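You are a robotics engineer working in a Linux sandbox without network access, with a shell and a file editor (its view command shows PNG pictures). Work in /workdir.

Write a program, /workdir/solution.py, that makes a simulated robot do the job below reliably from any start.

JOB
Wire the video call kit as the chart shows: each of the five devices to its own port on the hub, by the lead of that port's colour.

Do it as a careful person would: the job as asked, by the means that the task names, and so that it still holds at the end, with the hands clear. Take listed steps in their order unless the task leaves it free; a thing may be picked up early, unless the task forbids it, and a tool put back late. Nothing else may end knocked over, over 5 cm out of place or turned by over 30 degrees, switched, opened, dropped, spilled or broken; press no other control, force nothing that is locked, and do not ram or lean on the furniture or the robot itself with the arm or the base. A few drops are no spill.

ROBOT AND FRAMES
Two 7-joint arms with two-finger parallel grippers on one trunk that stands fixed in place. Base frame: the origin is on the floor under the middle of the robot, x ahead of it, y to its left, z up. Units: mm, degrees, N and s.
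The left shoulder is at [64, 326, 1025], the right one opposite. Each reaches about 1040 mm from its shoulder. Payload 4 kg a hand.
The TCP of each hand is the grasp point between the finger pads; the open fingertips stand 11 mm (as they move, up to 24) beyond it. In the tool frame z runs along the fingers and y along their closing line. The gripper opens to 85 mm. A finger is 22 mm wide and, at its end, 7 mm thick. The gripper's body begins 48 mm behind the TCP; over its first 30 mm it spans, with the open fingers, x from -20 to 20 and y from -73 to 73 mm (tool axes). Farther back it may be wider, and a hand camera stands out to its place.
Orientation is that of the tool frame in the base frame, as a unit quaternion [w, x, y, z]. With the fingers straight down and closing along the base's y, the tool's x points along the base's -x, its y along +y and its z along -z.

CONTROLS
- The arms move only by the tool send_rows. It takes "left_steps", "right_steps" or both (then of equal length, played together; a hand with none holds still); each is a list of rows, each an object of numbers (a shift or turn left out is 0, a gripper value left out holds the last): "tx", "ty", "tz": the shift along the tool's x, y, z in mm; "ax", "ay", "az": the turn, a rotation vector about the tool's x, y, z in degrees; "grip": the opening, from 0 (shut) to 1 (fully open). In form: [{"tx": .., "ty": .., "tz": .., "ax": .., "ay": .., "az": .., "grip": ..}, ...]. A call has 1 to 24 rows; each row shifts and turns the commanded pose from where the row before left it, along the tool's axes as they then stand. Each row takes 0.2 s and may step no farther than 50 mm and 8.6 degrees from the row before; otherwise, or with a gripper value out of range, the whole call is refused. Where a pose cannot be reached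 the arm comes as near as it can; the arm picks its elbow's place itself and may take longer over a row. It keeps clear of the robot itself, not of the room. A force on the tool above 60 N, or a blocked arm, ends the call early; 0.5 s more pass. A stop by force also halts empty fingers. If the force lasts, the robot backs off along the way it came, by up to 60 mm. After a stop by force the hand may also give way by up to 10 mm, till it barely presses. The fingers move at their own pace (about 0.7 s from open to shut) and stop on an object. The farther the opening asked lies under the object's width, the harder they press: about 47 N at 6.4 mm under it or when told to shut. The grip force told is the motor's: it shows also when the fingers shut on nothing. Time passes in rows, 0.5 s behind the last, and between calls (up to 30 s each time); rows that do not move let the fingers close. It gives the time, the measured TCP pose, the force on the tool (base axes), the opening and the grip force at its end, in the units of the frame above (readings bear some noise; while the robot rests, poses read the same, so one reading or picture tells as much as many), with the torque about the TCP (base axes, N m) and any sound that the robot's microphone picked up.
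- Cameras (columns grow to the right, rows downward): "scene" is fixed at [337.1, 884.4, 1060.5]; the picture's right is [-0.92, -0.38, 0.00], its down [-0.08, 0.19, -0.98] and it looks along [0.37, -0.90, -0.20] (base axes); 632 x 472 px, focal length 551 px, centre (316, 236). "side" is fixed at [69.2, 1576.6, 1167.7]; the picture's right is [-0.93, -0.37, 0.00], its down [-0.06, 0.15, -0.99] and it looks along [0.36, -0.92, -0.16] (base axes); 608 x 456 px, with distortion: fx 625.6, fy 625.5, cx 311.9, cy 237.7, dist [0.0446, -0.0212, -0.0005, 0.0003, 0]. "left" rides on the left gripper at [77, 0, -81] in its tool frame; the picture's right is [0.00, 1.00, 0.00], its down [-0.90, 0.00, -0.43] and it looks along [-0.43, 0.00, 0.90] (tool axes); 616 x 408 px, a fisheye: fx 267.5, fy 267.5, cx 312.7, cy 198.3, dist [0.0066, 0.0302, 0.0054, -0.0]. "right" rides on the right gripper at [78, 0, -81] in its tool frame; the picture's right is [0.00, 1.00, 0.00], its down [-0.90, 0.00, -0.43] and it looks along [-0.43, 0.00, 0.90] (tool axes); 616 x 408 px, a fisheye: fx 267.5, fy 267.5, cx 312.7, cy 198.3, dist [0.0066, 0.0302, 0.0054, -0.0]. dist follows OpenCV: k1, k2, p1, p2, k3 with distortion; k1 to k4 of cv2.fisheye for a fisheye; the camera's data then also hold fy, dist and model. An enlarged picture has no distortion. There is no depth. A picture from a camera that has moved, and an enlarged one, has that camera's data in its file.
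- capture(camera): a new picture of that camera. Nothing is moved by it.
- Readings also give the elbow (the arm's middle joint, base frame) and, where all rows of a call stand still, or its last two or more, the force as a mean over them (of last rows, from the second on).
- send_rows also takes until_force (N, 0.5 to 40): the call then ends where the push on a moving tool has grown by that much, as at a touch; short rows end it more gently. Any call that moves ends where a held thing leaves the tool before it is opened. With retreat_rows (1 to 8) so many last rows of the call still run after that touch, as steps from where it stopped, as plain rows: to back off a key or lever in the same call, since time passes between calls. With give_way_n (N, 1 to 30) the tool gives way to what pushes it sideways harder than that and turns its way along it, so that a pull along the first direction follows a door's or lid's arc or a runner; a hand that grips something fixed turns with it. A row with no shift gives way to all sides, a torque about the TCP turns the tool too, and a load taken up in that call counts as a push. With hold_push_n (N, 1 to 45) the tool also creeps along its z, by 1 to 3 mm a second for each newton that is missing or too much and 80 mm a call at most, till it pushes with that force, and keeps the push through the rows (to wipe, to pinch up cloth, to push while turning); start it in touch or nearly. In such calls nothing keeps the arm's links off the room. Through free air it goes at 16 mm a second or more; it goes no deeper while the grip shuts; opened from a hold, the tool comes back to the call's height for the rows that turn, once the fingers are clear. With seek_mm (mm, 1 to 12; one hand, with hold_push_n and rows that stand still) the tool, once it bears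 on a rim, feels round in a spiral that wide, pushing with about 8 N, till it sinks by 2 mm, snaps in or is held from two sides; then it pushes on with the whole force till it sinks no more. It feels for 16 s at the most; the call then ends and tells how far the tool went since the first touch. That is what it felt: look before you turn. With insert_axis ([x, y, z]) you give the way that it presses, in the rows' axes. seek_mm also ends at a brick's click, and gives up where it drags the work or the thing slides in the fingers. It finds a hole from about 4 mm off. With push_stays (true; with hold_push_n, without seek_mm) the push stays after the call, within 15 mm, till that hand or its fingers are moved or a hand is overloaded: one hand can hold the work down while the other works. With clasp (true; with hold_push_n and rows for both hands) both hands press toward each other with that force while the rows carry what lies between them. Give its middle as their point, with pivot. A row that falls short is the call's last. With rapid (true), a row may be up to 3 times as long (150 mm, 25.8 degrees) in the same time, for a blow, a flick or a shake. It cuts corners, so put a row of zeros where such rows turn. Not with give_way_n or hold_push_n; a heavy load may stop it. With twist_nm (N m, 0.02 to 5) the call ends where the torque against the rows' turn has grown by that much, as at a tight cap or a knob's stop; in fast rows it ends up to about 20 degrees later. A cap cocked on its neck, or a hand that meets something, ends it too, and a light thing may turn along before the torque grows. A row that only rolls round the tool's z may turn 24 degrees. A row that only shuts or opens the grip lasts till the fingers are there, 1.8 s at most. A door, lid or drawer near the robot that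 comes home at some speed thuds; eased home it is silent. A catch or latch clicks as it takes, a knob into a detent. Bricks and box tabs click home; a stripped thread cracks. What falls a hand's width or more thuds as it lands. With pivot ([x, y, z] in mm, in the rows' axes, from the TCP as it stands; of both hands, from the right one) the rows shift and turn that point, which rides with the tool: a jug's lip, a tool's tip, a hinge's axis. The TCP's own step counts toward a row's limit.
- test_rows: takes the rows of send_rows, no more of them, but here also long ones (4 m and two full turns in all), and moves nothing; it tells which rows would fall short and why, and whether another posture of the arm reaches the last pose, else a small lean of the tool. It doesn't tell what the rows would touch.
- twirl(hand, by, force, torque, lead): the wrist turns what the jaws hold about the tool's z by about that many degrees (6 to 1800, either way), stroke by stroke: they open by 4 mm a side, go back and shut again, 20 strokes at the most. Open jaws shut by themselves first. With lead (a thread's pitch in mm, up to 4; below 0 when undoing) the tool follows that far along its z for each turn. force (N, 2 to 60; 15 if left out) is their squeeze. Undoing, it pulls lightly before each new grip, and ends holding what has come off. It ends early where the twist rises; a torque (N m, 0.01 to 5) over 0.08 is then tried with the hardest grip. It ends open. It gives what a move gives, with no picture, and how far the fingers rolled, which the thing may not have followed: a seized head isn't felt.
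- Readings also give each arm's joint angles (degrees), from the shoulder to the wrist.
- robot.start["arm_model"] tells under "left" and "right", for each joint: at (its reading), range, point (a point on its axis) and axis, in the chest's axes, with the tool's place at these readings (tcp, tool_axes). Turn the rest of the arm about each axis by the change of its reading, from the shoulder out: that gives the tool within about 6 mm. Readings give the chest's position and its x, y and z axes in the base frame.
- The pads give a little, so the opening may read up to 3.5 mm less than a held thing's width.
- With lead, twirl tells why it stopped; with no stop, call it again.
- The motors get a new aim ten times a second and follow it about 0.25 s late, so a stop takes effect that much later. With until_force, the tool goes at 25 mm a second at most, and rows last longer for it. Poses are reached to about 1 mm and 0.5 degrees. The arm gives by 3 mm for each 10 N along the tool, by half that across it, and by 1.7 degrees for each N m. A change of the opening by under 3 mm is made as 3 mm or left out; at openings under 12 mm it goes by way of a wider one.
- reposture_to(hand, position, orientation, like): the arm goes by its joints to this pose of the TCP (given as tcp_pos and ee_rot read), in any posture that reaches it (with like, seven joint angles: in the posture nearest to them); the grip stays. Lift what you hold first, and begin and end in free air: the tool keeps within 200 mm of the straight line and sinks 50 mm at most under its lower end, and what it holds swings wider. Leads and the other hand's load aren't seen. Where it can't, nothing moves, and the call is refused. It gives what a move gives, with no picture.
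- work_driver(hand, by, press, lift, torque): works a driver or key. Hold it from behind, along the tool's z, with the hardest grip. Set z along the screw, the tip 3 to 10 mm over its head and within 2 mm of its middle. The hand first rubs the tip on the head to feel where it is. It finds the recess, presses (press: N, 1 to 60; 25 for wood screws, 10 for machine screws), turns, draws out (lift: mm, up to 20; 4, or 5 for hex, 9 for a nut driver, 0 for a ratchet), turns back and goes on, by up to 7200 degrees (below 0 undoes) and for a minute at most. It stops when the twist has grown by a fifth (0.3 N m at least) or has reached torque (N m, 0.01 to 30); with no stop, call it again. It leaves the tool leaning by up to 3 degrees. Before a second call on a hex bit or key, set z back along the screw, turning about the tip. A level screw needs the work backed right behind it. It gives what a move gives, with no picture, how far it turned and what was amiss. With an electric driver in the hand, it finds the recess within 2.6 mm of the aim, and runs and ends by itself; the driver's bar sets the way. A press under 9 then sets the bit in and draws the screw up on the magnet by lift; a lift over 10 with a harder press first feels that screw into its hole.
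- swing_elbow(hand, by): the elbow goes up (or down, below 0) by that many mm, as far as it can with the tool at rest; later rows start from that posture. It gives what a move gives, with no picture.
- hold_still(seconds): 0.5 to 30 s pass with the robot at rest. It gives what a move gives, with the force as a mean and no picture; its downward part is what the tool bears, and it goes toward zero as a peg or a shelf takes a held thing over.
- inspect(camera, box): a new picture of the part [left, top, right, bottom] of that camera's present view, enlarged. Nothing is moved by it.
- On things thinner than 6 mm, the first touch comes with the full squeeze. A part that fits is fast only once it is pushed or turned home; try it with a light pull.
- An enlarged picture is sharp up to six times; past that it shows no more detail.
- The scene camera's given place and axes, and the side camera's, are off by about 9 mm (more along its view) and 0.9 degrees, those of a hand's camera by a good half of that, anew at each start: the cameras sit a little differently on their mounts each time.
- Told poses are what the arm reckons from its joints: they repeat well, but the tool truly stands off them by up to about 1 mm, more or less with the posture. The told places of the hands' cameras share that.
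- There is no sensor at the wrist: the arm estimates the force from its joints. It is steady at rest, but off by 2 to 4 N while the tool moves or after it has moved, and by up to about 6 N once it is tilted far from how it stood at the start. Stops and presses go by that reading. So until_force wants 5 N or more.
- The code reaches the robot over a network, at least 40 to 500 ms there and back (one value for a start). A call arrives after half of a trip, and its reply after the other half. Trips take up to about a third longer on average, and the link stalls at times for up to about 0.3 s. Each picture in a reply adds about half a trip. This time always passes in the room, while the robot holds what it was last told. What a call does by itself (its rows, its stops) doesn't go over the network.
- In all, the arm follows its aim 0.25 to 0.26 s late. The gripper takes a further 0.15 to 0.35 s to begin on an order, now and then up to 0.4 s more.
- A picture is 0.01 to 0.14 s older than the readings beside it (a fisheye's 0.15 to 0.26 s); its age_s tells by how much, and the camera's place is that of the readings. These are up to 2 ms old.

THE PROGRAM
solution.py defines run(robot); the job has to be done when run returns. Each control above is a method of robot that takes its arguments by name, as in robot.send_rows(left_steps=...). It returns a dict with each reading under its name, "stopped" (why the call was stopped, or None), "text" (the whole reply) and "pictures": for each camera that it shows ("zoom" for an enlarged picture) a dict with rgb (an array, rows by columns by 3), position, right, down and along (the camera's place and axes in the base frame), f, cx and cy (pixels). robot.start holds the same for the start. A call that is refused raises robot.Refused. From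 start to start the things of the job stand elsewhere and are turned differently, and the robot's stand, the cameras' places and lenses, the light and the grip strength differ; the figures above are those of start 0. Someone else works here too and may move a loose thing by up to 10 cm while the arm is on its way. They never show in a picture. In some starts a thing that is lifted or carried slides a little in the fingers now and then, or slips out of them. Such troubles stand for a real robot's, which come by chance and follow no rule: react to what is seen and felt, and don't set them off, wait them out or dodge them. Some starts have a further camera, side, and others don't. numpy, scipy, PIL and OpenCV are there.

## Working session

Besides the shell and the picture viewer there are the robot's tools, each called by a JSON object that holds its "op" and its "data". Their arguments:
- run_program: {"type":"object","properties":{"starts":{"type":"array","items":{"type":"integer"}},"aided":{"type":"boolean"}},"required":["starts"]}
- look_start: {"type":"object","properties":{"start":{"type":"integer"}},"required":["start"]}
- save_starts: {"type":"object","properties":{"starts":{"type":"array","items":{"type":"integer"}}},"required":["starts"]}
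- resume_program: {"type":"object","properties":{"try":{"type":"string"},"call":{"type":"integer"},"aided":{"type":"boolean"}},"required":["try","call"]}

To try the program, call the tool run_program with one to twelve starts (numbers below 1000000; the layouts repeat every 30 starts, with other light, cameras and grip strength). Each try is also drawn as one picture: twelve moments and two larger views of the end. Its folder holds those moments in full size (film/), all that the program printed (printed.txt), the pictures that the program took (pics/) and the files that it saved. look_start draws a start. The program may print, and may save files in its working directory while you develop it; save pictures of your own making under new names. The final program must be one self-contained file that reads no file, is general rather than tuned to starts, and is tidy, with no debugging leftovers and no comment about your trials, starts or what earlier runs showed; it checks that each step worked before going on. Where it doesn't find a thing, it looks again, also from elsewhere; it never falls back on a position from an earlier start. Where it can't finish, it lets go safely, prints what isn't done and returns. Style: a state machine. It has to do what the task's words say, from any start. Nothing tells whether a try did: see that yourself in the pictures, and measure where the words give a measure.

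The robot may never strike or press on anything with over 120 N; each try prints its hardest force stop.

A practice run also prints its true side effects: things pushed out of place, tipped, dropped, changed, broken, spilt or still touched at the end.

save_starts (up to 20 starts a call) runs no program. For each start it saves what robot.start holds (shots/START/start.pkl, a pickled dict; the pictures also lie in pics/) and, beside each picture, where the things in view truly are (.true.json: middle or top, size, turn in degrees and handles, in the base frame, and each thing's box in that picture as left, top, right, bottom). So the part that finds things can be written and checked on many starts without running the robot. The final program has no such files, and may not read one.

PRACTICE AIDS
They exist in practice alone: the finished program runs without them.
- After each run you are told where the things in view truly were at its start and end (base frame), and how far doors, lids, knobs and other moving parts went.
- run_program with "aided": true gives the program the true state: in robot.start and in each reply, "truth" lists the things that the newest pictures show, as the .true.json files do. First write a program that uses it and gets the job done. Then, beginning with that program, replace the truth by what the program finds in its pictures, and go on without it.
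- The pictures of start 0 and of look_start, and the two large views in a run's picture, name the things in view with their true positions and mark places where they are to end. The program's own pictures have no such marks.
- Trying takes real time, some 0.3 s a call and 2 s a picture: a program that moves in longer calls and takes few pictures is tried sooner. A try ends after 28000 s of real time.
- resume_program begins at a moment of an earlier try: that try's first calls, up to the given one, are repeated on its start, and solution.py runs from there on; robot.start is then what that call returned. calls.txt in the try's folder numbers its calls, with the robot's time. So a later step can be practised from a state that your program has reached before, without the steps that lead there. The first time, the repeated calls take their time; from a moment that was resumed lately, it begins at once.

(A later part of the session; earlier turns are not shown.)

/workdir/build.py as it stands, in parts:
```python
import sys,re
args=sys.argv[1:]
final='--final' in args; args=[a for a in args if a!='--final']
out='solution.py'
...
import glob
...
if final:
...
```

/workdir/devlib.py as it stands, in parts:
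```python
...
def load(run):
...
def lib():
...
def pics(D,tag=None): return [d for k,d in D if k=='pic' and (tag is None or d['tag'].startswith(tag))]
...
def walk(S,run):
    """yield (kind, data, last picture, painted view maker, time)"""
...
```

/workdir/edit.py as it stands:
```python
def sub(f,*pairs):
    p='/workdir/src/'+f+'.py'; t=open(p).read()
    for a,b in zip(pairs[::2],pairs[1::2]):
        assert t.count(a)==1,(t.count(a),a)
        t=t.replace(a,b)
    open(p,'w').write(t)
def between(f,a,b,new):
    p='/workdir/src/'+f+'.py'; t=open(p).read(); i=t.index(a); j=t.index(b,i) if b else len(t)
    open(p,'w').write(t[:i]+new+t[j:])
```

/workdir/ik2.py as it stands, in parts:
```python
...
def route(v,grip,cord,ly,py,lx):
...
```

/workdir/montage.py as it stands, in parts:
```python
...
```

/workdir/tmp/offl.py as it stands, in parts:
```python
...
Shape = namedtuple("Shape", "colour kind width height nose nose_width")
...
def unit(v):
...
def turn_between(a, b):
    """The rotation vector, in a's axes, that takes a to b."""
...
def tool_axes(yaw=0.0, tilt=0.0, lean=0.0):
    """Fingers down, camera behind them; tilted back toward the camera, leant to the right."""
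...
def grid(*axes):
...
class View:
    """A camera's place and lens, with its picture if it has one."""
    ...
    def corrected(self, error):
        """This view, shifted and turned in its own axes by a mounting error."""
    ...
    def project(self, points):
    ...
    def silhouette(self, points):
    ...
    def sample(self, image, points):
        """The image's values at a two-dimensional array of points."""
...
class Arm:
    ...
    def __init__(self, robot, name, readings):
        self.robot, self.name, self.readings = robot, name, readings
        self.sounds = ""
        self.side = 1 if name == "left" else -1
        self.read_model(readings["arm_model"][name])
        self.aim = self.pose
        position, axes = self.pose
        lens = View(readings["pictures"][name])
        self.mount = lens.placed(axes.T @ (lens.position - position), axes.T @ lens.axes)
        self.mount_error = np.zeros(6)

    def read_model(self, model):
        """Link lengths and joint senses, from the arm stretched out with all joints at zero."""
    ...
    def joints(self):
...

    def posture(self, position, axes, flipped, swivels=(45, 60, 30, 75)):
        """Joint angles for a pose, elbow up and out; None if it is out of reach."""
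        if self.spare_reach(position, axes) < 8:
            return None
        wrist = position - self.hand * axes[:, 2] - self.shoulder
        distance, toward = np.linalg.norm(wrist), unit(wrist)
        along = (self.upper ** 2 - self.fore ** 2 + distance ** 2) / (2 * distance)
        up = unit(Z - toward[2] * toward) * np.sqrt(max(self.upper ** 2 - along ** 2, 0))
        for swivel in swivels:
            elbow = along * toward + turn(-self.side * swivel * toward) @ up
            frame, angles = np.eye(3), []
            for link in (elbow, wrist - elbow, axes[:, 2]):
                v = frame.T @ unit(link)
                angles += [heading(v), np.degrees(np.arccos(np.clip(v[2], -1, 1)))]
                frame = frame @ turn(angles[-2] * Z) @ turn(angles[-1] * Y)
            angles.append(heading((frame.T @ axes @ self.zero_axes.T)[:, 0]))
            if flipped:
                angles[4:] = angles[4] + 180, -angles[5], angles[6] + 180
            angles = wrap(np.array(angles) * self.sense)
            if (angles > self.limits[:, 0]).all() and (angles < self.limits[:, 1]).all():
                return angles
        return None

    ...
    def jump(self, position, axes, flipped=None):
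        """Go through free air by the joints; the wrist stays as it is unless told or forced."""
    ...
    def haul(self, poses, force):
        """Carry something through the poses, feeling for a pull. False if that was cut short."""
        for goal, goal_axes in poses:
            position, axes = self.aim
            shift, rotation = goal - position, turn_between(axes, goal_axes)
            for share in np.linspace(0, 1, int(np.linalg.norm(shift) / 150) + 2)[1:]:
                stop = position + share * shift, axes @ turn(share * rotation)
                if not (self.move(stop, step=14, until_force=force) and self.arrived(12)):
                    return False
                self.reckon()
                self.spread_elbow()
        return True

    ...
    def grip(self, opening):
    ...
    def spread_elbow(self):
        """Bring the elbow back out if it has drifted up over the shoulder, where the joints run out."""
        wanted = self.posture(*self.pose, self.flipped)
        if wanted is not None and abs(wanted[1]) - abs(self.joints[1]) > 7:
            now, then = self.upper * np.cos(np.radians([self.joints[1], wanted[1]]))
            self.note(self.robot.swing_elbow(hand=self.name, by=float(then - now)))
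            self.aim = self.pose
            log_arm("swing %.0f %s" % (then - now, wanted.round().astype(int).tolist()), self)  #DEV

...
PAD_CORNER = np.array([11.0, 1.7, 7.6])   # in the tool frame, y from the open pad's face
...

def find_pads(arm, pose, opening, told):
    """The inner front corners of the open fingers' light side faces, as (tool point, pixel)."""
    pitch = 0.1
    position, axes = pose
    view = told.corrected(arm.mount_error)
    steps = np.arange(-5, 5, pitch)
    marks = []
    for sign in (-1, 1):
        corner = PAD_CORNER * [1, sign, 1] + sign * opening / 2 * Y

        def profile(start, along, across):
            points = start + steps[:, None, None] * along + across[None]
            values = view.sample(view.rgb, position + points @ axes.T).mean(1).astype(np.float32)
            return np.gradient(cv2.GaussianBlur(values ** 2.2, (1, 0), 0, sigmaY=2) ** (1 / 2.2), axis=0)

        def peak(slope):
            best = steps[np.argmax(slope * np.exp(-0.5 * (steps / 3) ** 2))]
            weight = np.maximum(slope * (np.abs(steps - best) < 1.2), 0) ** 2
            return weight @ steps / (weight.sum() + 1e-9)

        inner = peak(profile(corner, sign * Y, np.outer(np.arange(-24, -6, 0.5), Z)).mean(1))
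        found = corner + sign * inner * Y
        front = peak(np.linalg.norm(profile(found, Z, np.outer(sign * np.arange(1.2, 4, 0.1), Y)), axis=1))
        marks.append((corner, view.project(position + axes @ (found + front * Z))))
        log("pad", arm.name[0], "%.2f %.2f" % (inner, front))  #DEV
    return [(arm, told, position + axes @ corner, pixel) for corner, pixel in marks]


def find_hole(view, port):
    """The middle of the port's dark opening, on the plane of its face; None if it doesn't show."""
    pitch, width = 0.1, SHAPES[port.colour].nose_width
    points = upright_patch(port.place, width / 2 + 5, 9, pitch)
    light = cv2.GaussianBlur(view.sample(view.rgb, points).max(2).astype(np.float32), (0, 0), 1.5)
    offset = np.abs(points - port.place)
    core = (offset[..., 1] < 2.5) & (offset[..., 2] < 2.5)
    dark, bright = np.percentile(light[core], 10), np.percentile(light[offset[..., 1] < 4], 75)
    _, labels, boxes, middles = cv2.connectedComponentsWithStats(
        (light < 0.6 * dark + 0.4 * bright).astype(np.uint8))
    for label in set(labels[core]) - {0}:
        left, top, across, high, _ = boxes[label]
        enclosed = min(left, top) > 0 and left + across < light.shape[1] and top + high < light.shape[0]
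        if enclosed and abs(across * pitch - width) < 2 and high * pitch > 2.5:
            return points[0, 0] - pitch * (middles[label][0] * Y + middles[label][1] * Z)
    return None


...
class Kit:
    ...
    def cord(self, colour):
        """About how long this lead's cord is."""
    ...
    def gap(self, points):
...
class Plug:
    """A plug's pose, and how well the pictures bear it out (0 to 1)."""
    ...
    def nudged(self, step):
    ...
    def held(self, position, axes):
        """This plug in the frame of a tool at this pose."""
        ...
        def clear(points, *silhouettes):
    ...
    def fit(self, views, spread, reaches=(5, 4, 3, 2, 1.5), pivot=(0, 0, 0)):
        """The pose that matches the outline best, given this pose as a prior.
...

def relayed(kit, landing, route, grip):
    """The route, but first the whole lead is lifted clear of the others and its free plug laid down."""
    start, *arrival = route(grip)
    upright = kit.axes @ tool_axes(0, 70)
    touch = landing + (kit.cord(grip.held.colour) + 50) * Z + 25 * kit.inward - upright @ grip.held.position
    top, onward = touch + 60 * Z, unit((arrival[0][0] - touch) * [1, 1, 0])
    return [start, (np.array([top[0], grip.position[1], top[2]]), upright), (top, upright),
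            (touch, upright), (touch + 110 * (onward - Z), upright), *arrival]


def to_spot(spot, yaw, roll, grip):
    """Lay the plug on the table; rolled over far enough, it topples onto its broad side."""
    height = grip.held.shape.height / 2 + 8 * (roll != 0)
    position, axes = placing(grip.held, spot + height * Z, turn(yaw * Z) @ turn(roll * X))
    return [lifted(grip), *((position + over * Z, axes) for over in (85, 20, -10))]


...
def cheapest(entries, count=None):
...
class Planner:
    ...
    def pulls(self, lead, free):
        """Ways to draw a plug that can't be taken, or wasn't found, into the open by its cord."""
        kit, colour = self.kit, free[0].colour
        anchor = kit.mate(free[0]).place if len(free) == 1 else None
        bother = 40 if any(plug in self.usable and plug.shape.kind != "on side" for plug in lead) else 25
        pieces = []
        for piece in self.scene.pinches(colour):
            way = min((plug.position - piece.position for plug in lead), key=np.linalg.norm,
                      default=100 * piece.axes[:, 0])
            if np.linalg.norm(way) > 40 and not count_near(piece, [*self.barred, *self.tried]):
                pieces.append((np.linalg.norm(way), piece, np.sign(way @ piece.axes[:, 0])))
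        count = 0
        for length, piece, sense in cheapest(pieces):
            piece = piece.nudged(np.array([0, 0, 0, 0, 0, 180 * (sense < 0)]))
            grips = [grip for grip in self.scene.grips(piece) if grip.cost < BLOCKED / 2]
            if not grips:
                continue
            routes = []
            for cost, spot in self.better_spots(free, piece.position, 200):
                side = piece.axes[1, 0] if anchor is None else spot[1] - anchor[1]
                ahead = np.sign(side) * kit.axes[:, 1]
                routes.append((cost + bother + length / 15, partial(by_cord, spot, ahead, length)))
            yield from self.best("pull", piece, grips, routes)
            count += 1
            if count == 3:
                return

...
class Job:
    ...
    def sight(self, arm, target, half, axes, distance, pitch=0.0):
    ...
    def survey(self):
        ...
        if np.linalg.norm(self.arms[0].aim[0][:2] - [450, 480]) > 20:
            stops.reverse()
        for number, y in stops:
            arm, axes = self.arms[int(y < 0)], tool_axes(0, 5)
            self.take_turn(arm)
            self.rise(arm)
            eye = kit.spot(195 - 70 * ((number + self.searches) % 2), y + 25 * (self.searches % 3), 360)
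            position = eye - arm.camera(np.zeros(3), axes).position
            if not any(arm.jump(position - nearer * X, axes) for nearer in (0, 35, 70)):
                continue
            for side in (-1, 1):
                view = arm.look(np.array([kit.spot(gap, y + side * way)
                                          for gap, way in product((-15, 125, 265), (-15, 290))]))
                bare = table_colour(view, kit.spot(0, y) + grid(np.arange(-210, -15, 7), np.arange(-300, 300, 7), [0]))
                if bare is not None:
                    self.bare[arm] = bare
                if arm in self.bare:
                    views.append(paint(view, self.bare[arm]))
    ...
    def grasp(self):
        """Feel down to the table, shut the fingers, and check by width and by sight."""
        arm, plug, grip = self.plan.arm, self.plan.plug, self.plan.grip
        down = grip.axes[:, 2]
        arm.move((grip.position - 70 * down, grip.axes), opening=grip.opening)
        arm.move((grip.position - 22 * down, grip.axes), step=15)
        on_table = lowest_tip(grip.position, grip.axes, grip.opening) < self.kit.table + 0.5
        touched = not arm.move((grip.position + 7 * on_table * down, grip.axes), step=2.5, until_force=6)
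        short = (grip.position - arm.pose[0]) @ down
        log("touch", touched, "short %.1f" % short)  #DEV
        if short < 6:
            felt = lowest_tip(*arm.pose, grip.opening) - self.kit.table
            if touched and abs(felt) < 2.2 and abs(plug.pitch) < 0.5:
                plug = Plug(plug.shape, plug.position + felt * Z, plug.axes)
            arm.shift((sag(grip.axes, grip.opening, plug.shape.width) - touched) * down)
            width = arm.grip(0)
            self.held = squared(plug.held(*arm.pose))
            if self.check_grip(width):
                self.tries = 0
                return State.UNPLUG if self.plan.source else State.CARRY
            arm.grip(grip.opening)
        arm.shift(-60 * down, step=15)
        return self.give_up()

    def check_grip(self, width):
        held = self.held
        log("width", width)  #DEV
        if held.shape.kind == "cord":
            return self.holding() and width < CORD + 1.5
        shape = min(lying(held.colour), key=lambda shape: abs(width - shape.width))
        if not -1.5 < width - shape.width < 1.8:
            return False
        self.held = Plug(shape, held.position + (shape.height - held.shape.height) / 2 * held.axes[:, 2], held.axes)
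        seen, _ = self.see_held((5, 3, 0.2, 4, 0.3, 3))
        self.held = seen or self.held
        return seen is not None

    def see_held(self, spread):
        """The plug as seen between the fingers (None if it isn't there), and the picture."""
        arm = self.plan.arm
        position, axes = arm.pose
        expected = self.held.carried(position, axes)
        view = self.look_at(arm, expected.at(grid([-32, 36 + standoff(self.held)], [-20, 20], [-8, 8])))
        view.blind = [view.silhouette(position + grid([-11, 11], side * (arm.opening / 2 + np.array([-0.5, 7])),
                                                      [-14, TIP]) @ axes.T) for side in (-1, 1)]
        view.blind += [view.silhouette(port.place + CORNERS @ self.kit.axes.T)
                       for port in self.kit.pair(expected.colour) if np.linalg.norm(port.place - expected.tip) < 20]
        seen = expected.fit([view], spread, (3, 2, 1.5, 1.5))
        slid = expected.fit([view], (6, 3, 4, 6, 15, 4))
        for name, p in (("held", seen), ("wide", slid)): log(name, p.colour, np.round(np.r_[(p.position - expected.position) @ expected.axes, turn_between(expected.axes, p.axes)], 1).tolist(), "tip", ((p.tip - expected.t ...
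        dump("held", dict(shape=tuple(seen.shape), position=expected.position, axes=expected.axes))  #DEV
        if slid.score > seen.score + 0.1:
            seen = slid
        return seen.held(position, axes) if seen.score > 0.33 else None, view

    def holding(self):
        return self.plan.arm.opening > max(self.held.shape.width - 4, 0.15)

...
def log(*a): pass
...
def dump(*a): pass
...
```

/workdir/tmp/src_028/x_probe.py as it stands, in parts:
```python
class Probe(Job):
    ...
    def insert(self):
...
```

View /workdir/tmp/m.png

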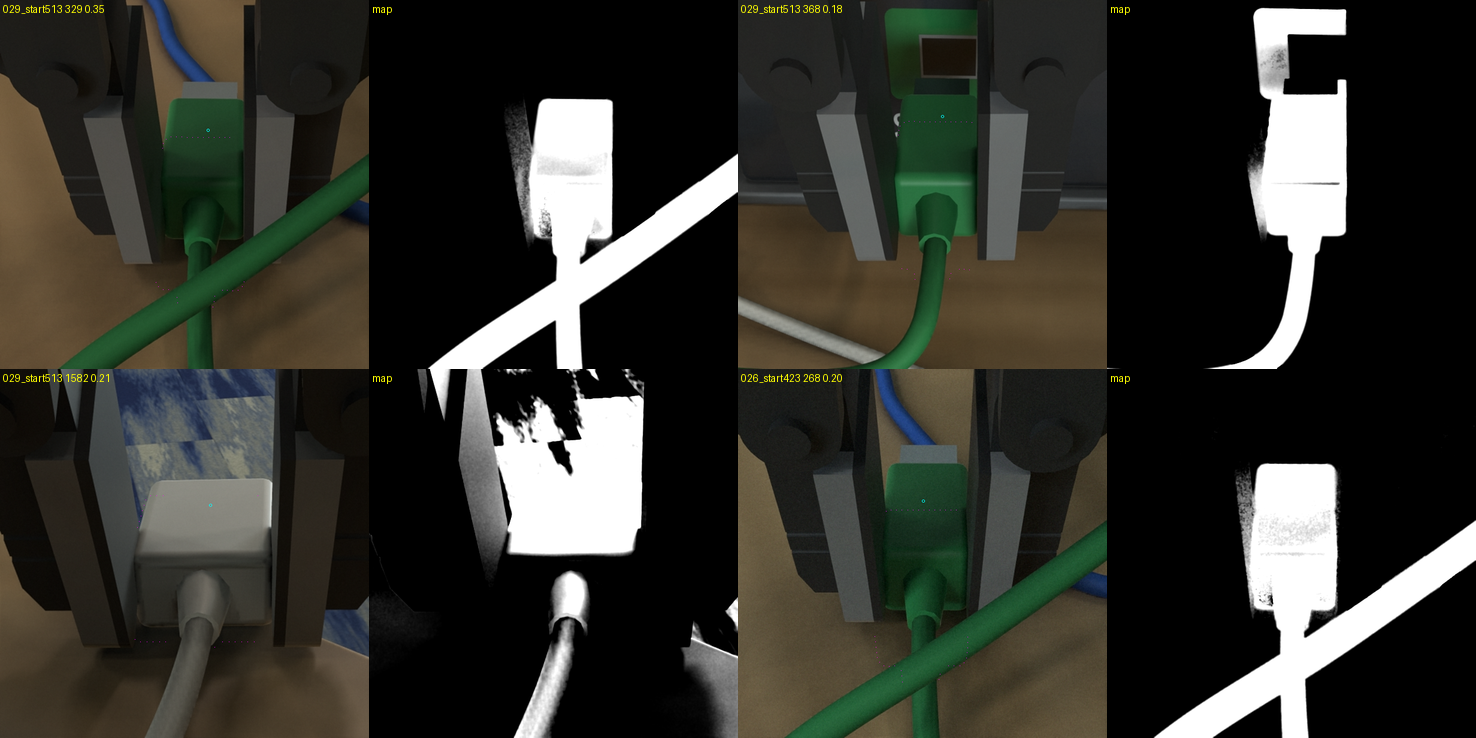

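```bash
cd /workdir && cp -r src tmp/src_029 && ./py - <<'EOF'
from edit import *
sub('p1_base','''    def posture(self, position, axes, flipped, swivels=(45, 60, 30, 75)):''','''    def posture(self, position, axes, flipped):''',
'        for swivel in swivels:\n','        for swivel in (60, 45, 75, 30):\n',
'''            for share in np.linspace(0, 1, int(np.linalg.norm(shift) / 150) + 2)[1:]:
''','''            count = int(max(np.linalg.norm(shift) / 150, np.linalg.norm(rotation) / 25)) + 1
            for share in np.arange(1, count + 1) / count:
''',
'''        wanted = self.posture(*self.pose, self.flipped)
        if wanted is not None and abs(wanted[1]) - abs(self.joints[1]) > 7:
''','''        position, axes = self.pose
        wanted = self.posture(position, axes, self.flipped)
        outward = self.side * np.cross(Z, position - self.hand * axes[:, 2] - self.shoulder)
        outside = (self.readings[self.name + "_elbow"] - self.shoulder) @ outward > 0
        if outside and wanted is not None and abs(wanted[1]) - abs(self.joints[1]) > 7:
''')
between('p4_plan','def relayed(','def to_spot(','''def relayed(kit, landing, route, grip):
    """The route, but first the whole lead is lifted clear of the others and its free plug laid down.

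    On the way up the hand turns ahead before it tilts, which keeps the wrist from going straight.
    """
    start, *arrival = route(grip)
    ahead, upright = (kit.axes @ tool_axes(0, tilt) for tilt in (np.degrees(np.arccos(-grip.axes[2, 2])), 70))
    touch = landing + (kit.cord(grip.held.colour) + 50) * Z + 25 * kit.inward - upright @ grip.held.position
    top, onward = touch + 60 * Z, unit((arrival[0][0] - touch) * [1, 1, 0])
    overhead = np.array([top[0], grip.position[1], top[2]])
    return [start, (0.7 * start[0] + 0.3 * overhead, ahead), (overhead, upright), (top, upright),
            (touch, upright), (touch + 110 * (onward - Z), upright), *arrival]


''')
sub('p4_plan','''                routes.append((cost + bother + length / 15, partial(by_cord, spot, ahead, length)))
            yield from self.best("pull", piece, grips, routes)
''','''                overhang = np.clip(kit.gap(spot) + min(length, 110) - 190, 0, None)    # should the plug swing out
                routes.append((cost + bother + length / 15 + overhang / 8, partial(by_cord, spot, ahead, length)))
            yield from self.best("pull", piece, grips, cheapest(routes))
''')
sub('p5_job','''            if not any(arm.jump(position - nearer * X, axes) for nearer in (0, 35, 70)):
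''','''            if not any(arm.jump(position - nearer * X, axes, flipped)
                       for flipped, nearer in product((arm.side < 0, arm.side > 0), (0, 35, 70))):
''',
'"""Feel down to the table, shut the fingers, and check by width and by sight."""','"""Feel down to the table, shut the fingers, and check the grip."""',
'''    def check_grip(self, width):
''','''    def check_grip(self, width):
        """The width tells whether the thing is held, and which way up; a picture tells just where."""
''',
'''        seen, _ = self.see_held((5, 3, 0.2, 4, 0.3, 3))
        self.held = seen or self.held
        return seen is not None
''','''        if not self.plan.source:
            self.held = self.see_held((5, 3, 0.2, 4, 0.3, 3))[0] or self.held
        return True
''')
between('p5_job','        view.blind += [view.silhouette(port.place','        return seen.held(position, axes) if','''        seen = expected.fit([view], spread, (3, 2, 1.5, 1.5))
        def show(name, p): log(name, p.colour, np.round(np.r_[(p.position - expected.position) @ expected.axes, turn_between(expected.axes, p.axes)], 1).tolist(), "tip", ((p.tip - expected.tip) @ expected.axes).round(1), "score %.2f" % p.score, "w", arm.opening)  #DEV
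        show("held", seen)  #DEV
        for slide in (0, 9, -9):
            if seen.score < 0.9:
                slid = expected.nudged(slide * np.eye(6)[0]).fit([view], (6, 3, 4, 6, 15, 4))
                seen = slid if slid.score > seen.score + 0.1 + 0.1 * (slide != 0) else seen
        show("wide", seen)  #DEV
        dump("held", dict(shape=tuple(seen.shape), position=expected.position, axes=expected.axes))  #DEV
''')
between('p2_kit','def find_pads(','def find_hole(','''def find_pads(arm, pose, opening, told):
    """The inner front corners of the open fingers' light side faces, as (arm, view, point, pixel)."""
    position, axes = pose
    view = told.corrected(arm.mount_error)
    steps = np.arange(-6, 6, 0.1)

    def profile(start, along, across):
        points = start + steps[:, None, None] * along + across[None]
        values = view.sample(view.rgb, position + points @ axes.T).mean(1).astype(np.float32)
        return np.gradient(cv2.GaussianBlur(values ** 2.2, (1, 0), 0, sigmaY=2) ** (1 / 2.2), axis=0)

    def peak(slope, about=0.0, spread=3.0):
        best = steps[np.argmax(slope * np.exp(-0.5 * ((steps - about) / spread) ** 2))]
        weight = np.maximum(slope * (np.abs(steps - best) < 0.4 * spread + 0.3), 0) ** 2
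        return weight @ steps / (weight.sum() + 1e-9)

    corners, edges, slopes = [], [], []
    for sign in (-1, 1):
        corner = PAD_CORNER * [1, sign, 1] + sign * opening / 2 * Y
        edge = corner + sign * Y * peak(profile(corner, sign * Y, np.outer(np.arange(-24, -6, 0.5), Z)).mean(1))
        corners.append(position + axes @ corner)
        edges.append(edge)
        slopes.append(np.linalg.norm(profile(edge, Z, np.outer(sign * np.arange(1.2, 4, 0.1), Y)), axis=1))
    both = peak(np.minimum(*slopes))    # edges of the things behind don't line up at both fingers
    for c, e, s in zip(corners, edges, slopes): log("pad", arm.name[0], "%.2f %.2f" % (abs(e[1]) - PAD_CORNER[1] - opening / 2, peak(s, both, 0.8)))  #DEV
    return [(arm, told, corner, view.project(position + axes @ (edge + peak(slope, both, 0.8) * Z)))
            for corner, edge, slope in zip(corners, edges, slopes)]


''')
EOF
cat > tmp/pad3.py <<'EOF'
import sys; sys.path.insert(0,'/workdir')
from devlib import *
import glob,re,types
S=lib(); out=[]
S.log=lambda *a: out.append(a[2])
for f in sorted(glob.glob('/workdir/runs/02[6789]*/log.txt')):
    run=f.split('/')[-2]; K=[];old=[]
    for l in open(f):
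        w=l.split()
        if w[1:2]==['kit']: K.append(np.array(eval(re.search(r'\[[^]]*\]',l)[0])))
        if w[1:2]==['pad']: old.append(float(w[4]))
        if w[2:3]==['SURVEY']: break
    C=pics(load(run),'CALIBRATE'); out.clear()
    for hand,e in (('right',K[-2][6:12]),('left',K[-2][:6])):
        d=[p for p in C if p['hand']==hand][-1]
        S.find_pads(types.SimpleNamespace(mount_error=e,name=hand),d['pose'],d['opening'],S.View(d['pic']))
    new=np.array([float(o.split()[1]) for o in out]); old=np.array(old)
    if np.abs(new-old).max()>0.3 or max(abs(new[0]-new[1]),abs(new[2]-new[3]))>0.9: print(run,'old',old,'new',new)
EOF
./py tmp/pad3.py
```

```text
026_start420 old [-1.1 -0.8 -0.5 -1. ] new [-0.9 -1.3 -0.5 -1. ]
026_start425 old [ 2.3  0.2 -0.9 -1.8] new [ 2.   1.7 -0.9 -1.8]
027_start451 old [1.8 2.7 1.4 1.1] new [1.8 2.2 1.4 1.2]
027_start452 old [3.8 1.  0.9 0.5] new [1.2 1.  0.9 0.6]
028_start482 old [ 3.1  0.6 -0.8 -1.4] new [ 1.   0.5 -0.8 -1.4]
028_start484 old [0.1 2.1 1.2 0.5] new [0.1 0.2 1.1 0.6]
028_start492 old [ 0.1  2.8 -0.1 -0.2] new [ 0.1  0.3 -0.1 -0.2]
029_start513 old [ 0.7  1.1  1.6 -0. ] new [0.6 1.1 0.6 0.1]
029_start514 old [-2.4 -0.1 -1.5 -1.6] new [-2.4 -2.5 -1.5 -1.6]
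029_start518 old [ 1.1 -0.8 -1.2 -1.4] new [ 0.9  1.  -1.2 -1.4]
```

```bash
cd /workdir && python3 build.py && ./py pl.py 2 029_start518:587 029_start510:1664,1771 029_start513:1453,2235 && cat > tmp/held5.py <<'EOF'
import sys; sys.path.insert(0,'/workdir')
from devlib import *
import glob
S=lib()
for f in sorted(glob.glob('/workdir/runs/02[69]*')):
    run=f.split('/')[-1]; o=[]
    for k,d,last,view,t in walk(S,run):
        if k=='held' and 'file' in last:
            p=S.Plug(S.Shape(*d['shape']),d['position'],d['axes']); pos,ax=last['pose']
            if last['tag']=='GRASP' and p.position[0]>680 and p.position[2]>775: continue
            v=view()
            v.blind=[v.silhouette(pos+S.grid([-11,11],s*(last['opening']/2+np.array([-0.5,7])),[-14,S.TIP])@ax.T) for s in (-1,1)]
            seen=p.fit([v],(5,3,0.2,4,0.3,3) if last['tag']=='GRASP' else (3,3,1,4,.3,3),(3,2,1.5,1.5)); s0=seen.score; win=None
            for slide in (0,9,-9):
                if seen.score<0.9:
                    slid=p.nudged(slide*np.eye(6)[0]).fit([v],(6,3,4,6,15,4))
                    if slid.score>seen.score+0.1+0.1*(slide!=0): seen=slid; win=slide
            if win: o.append((t,last['tag'],p.colour,round(s0,2),round(seen.score,2),((seen.position-p.position)@p.axes).round(1).tolist(),S.turn_between(p.axes,seen.axes).round().tolist()))
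    if o: print(run,o)
EOF
time ./py tmp/held5.py; grep -l "left_elbow" shots/0/start.pkl; cat runs/029_start511/calls.txt | head -5
```

```text
solution.py 1864 lines
## 029_start518 582 1.3s {'r': 99, 'y': 0, 'w': 39}
   wire r yellow flat [ 516. -203] -> 148 [([600, 258])] grip 4.1 cost 21.1
   wire r white flat [639. -38] -> -385 [([560,  75])] grip 4.8 cost 58.7
## 029_start510 1655 0.5s {}
   wire r red round [571. 293] -> -208 [] grip 28.0 cost -2.0
   pull l red cord [580. 211] -> None [([600,  16]), ([-0, -1]), 83] grip 0.3 cost 30.3
## 029_start510 1770 0.2s {}
   replug l red round [690.  22] -> 22 [([ 560, -238])] grip 0.1 cost 32.3
## 029_start513 1450 1.2s {'r': 16, 'w': 0}
   pull r white cord [601.  -6] -> None [([580, -85]), ([-0,  1]), 63] grip 1.6 cost 31.2
   wire l red round [631. 581] -> 72 [([ 620, -213])] grip 0.1 cost 31.8
## 029_start513 2232 1.0s {'w': 0}
   move l white on side [584. -57] -> None [([595, 421]), ([600, -60]), -90, 52] grip 0.1 cost 30.9
   pull r white cord [ 602. -108] -> None [([600, -60]), ([-0,  1]), 54] grip 3.2 cost 35.2
026_start421 [(924, 'GRASP', 'blue', 0.0, 1.0, [4.3, 0.2, -1.4], [3.0, -4.0, -0.0])]
026_start423 [(268, 'GRASP', 'green', 0.2, 1.0, [10.9, -0.9, 1.2], [0.0, -3.0, -1.0])]
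029_start513 [(329, 'GRASP', 'green', 0.35, 1.0, [12.2, -1.2, 0.9], [1.0, 1.0, -1.0]), (368, 'AIM', 'green', 0.14, 0.9, [12.3, 0.4, 2.0], [-0.0, 0.0, 0.0]), (2591, 'GRASP', 'white', 0.0, 1.0, [1.9, 0.6, -1.2], [-0.0, -5.0, -1.0])]
029_start514 [(2767, 'GRASP', 'white', 0.59, 0.88, [6.9, -0.2, -0.2], [-0.0, 20.0, -0.0])]
029_start522 [(1298, 'GRASP', 'white', 0.46, 0.66, [7.8, 1.1, -1.2], [-1.0, 4.0, 1.0])]
shots/0/start.pkl
1 10.6 s reposture_to
2 25.8 s reposture_to
3 25.9 s inspect
4 41.0 s reposture_to
5 41.2 s inspect
real	0m45.500s
user	0m40.908s
sys	0m3.645s
```

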